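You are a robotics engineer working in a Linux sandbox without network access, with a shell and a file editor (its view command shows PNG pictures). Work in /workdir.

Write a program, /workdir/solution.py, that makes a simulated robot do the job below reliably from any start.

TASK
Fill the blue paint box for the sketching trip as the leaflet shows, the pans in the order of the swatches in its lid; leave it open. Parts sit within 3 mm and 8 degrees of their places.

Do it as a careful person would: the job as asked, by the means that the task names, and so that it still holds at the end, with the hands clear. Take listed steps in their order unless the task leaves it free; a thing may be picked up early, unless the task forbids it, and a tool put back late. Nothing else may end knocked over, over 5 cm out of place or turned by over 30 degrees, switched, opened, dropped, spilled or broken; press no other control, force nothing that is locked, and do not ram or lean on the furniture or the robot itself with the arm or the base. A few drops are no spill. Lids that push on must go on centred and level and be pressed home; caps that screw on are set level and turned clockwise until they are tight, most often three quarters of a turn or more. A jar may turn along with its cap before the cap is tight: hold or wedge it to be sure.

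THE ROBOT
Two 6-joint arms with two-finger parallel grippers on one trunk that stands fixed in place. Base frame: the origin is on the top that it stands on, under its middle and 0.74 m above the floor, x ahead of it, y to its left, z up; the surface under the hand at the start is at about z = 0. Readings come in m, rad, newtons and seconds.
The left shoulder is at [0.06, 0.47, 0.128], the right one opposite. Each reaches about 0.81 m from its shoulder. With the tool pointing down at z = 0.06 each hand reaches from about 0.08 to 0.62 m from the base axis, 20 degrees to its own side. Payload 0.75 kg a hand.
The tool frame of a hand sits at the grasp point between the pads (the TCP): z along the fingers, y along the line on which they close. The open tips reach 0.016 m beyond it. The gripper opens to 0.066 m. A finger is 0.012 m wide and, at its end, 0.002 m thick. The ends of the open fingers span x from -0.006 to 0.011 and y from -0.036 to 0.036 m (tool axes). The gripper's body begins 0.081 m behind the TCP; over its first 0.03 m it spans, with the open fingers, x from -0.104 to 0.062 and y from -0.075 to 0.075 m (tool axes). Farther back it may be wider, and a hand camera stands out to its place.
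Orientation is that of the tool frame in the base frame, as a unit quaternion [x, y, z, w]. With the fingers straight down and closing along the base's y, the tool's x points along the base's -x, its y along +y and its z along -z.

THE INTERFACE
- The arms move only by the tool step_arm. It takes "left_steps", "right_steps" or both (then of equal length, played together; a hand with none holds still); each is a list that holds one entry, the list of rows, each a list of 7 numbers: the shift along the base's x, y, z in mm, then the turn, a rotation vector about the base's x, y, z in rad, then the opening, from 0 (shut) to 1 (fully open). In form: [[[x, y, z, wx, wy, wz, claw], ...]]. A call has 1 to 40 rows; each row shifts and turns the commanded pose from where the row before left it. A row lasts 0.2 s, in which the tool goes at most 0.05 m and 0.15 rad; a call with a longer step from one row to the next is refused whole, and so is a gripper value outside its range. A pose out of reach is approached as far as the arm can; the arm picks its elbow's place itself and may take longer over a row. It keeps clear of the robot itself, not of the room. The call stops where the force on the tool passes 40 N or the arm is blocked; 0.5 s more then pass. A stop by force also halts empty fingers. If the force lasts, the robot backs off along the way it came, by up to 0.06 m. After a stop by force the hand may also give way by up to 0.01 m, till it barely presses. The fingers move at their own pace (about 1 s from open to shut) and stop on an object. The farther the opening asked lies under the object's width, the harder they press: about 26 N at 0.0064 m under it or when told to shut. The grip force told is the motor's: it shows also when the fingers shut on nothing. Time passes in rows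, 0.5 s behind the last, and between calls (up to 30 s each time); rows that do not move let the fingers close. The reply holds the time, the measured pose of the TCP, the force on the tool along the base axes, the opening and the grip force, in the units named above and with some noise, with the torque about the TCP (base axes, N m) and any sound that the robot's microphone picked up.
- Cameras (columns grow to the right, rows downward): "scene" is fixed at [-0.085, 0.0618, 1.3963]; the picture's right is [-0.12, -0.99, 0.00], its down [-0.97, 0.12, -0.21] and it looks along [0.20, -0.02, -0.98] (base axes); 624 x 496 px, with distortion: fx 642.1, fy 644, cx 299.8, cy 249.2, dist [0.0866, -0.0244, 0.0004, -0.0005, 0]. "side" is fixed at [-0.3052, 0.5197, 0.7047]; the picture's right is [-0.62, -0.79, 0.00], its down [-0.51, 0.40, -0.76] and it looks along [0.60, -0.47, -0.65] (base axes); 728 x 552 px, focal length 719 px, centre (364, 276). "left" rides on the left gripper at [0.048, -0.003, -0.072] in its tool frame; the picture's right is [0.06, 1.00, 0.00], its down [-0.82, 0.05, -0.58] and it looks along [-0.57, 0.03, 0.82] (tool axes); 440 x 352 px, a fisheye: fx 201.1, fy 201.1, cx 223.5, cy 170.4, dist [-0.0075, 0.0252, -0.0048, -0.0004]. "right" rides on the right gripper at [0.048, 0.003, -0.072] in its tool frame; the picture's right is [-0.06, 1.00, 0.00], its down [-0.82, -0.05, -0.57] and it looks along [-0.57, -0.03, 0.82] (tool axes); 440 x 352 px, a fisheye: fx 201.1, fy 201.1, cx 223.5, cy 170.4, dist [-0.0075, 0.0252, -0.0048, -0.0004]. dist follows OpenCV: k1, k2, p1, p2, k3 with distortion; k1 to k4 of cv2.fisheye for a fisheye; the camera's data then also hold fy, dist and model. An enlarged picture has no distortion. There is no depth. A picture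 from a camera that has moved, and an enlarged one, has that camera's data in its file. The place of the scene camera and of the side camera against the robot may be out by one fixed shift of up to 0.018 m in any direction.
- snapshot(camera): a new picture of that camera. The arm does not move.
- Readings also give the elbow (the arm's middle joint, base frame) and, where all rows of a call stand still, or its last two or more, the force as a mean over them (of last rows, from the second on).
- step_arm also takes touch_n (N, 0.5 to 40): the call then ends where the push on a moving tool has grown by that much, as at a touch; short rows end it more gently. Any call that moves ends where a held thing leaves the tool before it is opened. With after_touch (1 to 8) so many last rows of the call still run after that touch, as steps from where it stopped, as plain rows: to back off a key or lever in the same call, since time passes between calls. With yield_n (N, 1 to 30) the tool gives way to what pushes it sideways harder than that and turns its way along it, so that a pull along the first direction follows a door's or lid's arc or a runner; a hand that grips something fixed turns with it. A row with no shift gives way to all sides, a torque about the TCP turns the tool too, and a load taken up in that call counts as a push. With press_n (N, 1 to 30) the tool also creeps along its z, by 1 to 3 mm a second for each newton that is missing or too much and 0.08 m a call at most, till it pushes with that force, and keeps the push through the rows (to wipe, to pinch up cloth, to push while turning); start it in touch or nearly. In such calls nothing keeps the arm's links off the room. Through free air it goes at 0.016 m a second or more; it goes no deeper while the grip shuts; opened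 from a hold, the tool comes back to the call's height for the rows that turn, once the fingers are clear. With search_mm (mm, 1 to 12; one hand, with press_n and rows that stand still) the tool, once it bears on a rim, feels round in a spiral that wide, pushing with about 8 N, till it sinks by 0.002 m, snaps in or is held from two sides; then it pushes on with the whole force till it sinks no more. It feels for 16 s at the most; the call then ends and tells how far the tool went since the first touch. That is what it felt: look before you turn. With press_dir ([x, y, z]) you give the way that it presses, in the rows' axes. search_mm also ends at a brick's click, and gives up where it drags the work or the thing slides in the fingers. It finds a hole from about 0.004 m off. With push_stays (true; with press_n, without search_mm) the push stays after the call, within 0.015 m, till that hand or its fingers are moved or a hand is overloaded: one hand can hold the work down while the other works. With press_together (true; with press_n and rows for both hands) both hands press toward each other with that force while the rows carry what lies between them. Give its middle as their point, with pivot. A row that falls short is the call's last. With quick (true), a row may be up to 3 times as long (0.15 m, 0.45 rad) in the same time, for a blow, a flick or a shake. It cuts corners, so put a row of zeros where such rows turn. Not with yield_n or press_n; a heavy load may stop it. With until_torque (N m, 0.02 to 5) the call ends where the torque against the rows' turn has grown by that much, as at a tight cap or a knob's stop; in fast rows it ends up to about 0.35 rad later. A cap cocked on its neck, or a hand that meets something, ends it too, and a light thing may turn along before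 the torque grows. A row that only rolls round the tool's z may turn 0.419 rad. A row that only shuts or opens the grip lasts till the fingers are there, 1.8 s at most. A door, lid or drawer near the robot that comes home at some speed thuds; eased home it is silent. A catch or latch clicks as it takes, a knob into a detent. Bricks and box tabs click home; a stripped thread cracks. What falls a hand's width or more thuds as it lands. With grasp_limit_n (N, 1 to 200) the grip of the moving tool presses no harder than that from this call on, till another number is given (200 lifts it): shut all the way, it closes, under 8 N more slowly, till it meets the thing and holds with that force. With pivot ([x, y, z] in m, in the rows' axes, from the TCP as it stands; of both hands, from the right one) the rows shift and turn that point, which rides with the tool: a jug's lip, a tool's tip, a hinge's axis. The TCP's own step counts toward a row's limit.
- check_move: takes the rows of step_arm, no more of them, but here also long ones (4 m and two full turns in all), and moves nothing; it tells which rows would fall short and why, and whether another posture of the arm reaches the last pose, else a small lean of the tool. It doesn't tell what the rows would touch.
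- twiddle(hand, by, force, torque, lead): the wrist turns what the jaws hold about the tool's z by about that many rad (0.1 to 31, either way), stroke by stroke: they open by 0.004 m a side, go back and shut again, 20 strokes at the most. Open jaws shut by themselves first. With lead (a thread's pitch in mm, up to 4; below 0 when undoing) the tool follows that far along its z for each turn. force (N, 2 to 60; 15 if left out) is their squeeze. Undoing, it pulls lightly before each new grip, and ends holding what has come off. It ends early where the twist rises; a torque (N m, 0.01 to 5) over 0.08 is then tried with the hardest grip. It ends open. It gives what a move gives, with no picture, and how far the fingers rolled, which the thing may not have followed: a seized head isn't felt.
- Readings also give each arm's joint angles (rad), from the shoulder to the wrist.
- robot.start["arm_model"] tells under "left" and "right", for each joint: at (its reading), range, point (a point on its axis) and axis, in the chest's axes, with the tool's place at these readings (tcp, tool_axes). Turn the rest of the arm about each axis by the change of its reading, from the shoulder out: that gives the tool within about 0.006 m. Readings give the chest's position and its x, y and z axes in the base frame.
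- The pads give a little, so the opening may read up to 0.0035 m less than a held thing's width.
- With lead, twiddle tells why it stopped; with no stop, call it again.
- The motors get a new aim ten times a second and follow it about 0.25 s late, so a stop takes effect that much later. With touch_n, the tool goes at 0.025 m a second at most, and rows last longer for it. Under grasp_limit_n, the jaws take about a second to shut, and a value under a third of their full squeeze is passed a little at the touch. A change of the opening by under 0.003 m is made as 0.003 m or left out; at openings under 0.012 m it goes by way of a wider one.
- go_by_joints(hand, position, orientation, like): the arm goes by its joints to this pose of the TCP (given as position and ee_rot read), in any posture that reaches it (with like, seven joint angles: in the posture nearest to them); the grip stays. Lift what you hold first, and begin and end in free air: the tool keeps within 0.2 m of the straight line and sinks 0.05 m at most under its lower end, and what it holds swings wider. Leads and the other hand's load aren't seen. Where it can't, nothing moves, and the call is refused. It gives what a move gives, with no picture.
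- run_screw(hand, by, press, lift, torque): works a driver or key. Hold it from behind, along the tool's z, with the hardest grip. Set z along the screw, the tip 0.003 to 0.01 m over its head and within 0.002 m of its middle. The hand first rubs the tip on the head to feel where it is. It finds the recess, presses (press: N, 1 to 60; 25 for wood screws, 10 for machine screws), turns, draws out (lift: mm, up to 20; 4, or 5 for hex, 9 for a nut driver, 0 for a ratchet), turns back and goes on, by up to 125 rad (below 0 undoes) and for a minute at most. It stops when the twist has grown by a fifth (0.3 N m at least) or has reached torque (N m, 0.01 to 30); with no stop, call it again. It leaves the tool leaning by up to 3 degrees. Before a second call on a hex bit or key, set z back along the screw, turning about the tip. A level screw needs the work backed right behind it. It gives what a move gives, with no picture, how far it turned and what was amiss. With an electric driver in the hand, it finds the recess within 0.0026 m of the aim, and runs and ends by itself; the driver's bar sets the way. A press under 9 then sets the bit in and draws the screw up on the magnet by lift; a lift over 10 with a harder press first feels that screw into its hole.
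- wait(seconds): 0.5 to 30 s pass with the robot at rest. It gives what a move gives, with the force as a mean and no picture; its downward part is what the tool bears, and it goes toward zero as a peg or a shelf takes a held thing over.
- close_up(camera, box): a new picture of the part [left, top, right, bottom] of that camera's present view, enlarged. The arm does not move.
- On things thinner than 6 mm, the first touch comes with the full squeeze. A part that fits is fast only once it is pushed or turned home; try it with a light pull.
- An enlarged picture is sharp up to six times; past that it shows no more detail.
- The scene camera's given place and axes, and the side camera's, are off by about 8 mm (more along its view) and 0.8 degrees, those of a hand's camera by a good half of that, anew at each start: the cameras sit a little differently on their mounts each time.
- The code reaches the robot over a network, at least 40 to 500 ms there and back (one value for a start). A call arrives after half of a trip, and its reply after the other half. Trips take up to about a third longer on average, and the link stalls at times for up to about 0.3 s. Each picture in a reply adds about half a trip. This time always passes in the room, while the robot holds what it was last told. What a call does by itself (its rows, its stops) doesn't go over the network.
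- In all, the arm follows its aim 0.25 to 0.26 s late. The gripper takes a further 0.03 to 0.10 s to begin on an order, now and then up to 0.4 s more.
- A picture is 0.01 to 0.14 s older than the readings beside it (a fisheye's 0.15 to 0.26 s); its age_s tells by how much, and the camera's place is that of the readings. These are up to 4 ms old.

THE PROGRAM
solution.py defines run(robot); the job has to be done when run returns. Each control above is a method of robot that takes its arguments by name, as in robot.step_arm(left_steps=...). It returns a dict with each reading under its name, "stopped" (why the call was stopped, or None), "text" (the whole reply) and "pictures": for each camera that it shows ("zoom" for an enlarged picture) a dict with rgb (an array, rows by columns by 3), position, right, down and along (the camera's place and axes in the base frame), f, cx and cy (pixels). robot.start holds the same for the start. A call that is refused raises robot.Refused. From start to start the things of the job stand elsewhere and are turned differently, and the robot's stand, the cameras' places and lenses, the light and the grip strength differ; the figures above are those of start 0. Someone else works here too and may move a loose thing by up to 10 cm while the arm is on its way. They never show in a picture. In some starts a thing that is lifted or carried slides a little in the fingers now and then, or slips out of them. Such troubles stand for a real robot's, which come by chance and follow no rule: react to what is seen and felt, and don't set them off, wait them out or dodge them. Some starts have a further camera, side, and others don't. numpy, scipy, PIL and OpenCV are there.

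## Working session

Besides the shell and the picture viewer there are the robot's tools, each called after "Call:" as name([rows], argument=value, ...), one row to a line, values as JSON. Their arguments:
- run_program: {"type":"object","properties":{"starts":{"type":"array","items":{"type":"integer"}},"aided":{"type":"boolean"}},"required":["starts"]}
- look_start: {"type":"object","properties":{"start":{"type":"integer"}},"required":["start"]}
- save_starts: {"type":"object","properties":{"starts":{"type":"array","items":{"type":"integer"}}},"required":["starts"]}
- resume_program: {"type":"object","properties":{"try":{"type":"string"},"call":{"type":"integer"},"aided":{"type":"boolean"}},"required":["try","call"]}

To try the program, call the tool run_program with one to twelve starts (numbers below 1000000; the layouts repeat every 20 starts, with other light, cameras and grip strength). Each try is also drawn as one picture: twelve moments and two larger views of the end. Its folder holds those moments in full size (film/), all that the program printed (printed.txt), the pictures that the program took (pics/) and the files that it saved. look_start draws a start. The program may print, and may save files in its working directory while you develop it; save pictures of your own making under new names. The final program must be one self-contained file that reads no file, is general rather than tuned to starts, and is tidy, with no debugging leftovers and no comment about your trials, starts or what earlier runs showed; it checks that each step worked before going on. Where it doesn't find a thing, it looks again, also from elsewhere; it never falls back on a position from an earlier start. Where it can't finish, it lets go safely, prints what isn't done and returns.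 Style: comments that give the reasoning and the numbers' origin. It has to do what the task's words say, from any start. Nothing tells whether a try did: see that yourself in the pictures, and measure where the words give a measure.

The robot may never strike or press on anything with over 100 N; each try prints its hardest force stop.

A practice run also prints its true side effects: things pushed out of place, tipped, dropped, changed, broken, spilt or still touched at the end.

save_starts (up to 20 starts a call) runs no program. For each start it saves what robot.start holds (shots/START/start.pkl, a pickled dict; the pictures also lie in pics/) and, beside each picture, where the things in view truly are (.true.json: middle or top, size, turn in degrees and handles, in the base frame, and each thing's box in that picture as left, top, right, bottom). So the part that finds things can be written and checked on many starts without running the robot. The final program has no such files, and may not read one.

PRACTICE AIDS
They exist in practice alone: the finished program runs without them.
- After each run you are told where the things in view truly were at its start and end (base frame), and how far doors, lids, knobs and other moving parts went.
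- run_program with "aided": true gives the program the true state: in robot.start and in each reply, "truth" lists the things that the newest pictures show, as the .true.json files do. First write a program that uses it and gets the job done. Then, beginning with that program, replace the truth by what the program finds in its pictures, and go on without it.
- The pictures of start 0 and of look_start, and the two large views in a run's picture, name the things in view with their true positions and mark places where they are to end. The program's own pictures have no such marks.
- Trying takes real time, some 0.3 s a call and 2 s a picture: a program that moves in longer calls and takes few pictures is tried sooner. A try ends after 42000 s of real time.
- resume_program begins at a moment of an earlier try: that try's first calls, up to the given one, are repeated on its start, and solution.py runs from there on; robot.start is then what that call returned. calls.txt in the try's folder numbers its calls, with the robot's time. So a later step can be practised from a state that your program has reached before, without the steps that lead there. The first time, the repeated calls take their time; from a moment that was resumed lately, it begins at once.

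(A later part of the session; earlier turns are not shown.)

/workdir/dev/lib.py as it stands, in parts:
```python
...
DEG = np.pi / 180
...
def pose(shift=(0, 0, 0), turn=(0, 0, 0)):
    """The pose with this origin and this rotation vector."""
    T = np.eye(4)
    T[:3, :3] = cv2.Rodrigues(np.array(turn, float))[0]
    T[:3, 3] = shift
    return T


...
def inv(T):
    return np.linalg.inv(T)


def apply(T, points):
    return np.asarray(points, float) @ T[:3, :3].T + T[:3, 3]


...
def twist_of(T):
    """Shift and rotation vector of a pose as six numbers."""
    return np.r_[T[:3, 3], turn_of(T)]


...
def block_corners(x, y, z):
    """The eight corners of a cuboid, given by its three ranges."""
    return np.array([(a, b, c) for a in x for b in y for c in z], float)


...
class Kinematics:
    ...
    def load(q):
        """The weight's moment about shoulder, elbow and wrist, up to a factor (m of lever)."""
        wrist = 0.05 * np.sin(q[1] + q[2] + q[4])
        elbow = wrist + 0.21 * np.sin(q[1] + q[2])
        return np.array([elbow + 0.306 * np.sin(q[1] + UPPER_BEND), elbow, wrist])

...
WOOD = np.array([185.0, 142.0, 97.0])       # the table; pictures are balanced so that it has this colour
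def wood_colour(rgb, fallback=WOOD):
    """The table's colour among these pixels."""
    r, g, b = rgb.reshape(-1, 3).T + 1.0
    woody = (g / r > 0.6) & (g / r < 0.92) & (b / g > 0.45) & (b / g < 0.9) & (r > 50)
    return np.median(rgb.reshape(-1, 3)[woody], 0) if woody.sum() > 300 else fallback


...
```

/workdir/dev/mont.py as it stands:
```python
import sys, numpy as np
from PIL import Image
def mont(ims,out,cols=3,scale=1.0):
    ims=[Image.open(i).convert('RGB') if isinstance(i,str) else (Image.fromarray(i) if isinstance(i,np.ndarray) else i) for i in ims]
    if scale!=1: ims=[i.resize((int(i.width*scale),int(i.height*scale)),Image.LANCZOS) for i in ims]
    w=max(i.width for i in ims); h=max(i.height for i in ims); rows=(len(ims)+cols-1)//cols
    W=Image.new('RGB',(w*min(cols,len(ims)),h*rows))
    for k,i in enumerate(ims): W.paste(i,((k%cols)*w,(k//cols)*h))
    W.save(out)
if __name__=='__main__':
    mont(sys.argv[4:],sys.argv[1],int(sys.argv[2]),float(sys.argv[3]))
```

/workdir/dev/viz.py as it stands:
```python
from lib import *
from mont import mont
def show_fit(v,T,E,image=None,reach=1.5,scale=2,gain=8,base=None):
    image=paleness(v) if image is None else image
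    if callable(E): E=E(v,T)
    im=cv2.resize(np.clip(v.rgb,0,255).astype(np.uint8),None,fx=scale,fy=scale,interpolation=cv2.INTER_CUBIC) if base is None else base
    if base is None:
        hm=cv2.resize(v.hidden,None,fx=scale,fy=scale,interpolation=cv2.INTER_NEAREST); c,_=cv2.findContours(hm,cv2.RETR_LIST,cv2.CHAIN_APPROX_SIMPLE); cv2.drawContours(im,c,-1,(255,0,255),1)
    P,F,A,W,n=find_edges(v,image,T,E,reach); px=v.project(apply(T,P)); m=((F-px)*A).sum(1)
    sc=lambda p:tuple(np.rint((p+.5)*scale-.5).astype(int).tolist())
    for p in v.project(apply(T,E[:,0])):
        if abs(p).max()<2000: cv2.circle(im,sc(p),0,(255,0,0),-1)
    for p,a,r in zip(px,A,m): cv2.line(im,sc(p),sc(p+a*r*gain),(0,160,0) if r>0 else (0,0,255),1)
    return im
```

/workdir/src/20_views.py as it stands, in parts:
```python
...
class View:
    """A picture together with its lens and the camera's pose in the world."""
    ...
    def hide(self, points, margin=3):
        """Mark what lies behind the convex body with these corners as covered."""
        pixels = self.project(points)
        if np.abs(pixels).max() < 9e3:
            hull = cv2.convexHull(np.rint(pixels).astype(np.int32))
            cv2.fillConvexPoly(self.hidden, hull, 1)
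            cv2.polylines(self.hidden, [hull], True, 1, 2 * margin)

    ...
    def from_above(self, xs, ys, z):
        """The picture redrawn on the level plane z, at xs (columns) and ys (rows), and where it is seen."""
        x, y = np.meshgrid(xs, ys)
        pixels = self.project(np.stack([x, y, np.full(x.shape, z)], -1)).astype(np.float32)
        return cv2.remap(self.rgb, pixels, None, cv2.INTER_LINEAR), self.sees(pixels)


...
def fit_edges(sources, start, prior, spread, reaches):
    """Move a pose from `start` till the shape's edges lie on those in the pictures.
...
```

View /workdir/dev/m.png

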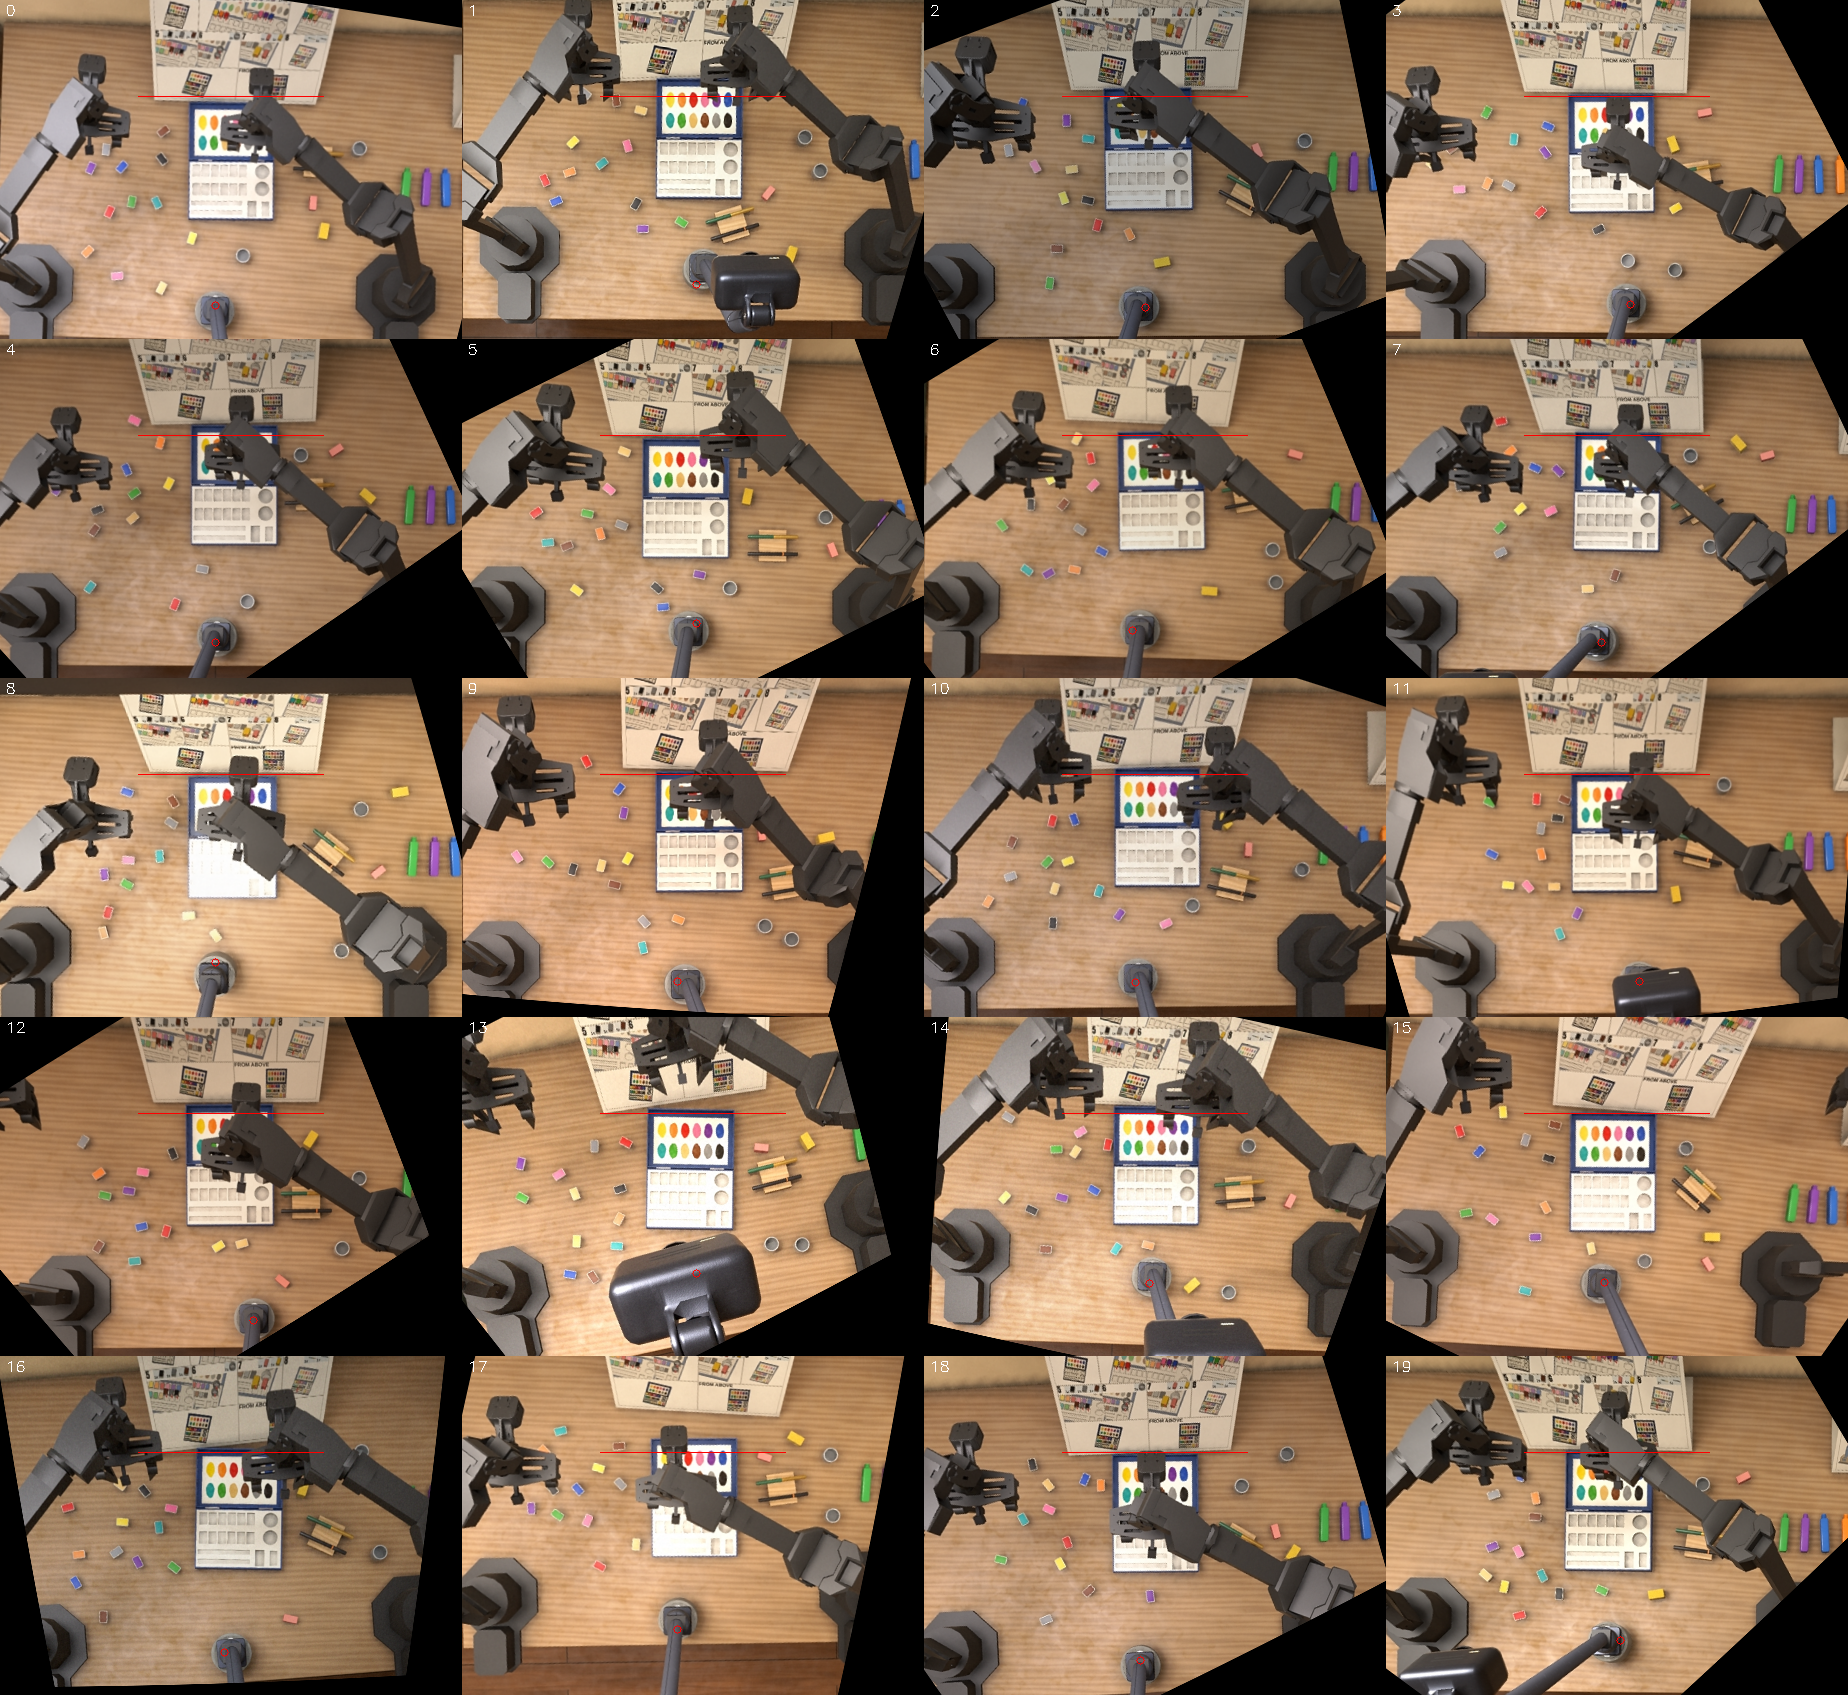

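```bash
cd /workdir/dev; cat > t14.py <<'E'
from viz import *
import pickle
M=pickle.load(open('t9.pkl','rb'))
def ledges(w,lean):
    up=np.array([0,np.sin(lean),np.cos(lean)]); X=np.array([1.,0,0])
    foot=[[s*X,X,up] for s in np.linspace(-w/2+5,w/2-5,80)]
    sides=[[sg*w/2*X+t*up,up,-sg*X] for sg in(-1,1) for t in np.linspace(5,180,30)]
    return np.array(foot+sides)
ims=[]
for s in M:
    L=pickle.load(open(f'../runs/008_start{s}/log.pkl','rb'))['log']; cam,box,X=M[s]; v=View(L[0]['pic'],cam)
    g=box@pose((0,250,-16)); rgb=cv2.GaussianBlur(v.rgb,(0,0),.7); wood=wood_colour(v.from_above(np.arange(50,500,5.),np.arange(-400,400,5.),0)[0]); rgb=rgb*WOOD/wood
    im=np.clip((rgb[...,2]+10)/(rgb[...,0]+10),.55,.8)/.1
    v.hide(apply(box,block_corners((-110,110),(-75,228),(-16,2))),2)
    best=(0,)
    for w in(400,410,420,430):
        for lean in(10,15,20,25,30):
            f=fit_edges([(v,im,ledges(w,lean*DEG))],g,g,[40,40,.1,1e-3,1e-3,.2],(30,30,15,8,4,2))
            if f.count>best[0]: best=(f.count,w,lean,f)
    print(s,best[:3],round(best[3].share,2),(twist_of(inv(box)@best[3].pose)*[1,1,1,57,57,57]).round(0)[[0,1,5]])
    ims.append(show_fit(v,best[3].pose,ledges(best[1],best[2]*DEG),im,2,scale=1,gain=1))
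mont(ims[:6],'m.png',3)
E
python3 t14.py
```

```text
1 (95, 420, 30) 1.0 [  3. 236.   2.]
2 (93, 420, 30) 0.98 [ 17. 231.  -0.]
3 (95, 420, 30) 1.0 [-15. 239.  -1.]
6 (140, 420, 30) 1.0 [-36. 255.  -4.]
8 (98, 420, 30) 0.7 [  1. 239.  -0.]
11 (92, 420, 25) 0.96 [ -1. 240.  -0.]
14 (88, 420, 30) 0.92 [ 40. 236.  -2.]
15 (105, 420, 30) 0.91 [ 54. 239.  -4.]
17 (128, 420, 30) 0.91 [  9. 298.  -4.]
18 (93, 420, 30) 0.98 [-15. 238.   2.]
19 (75, 420, 25) 0.78 [  1. 240.   0.]
```

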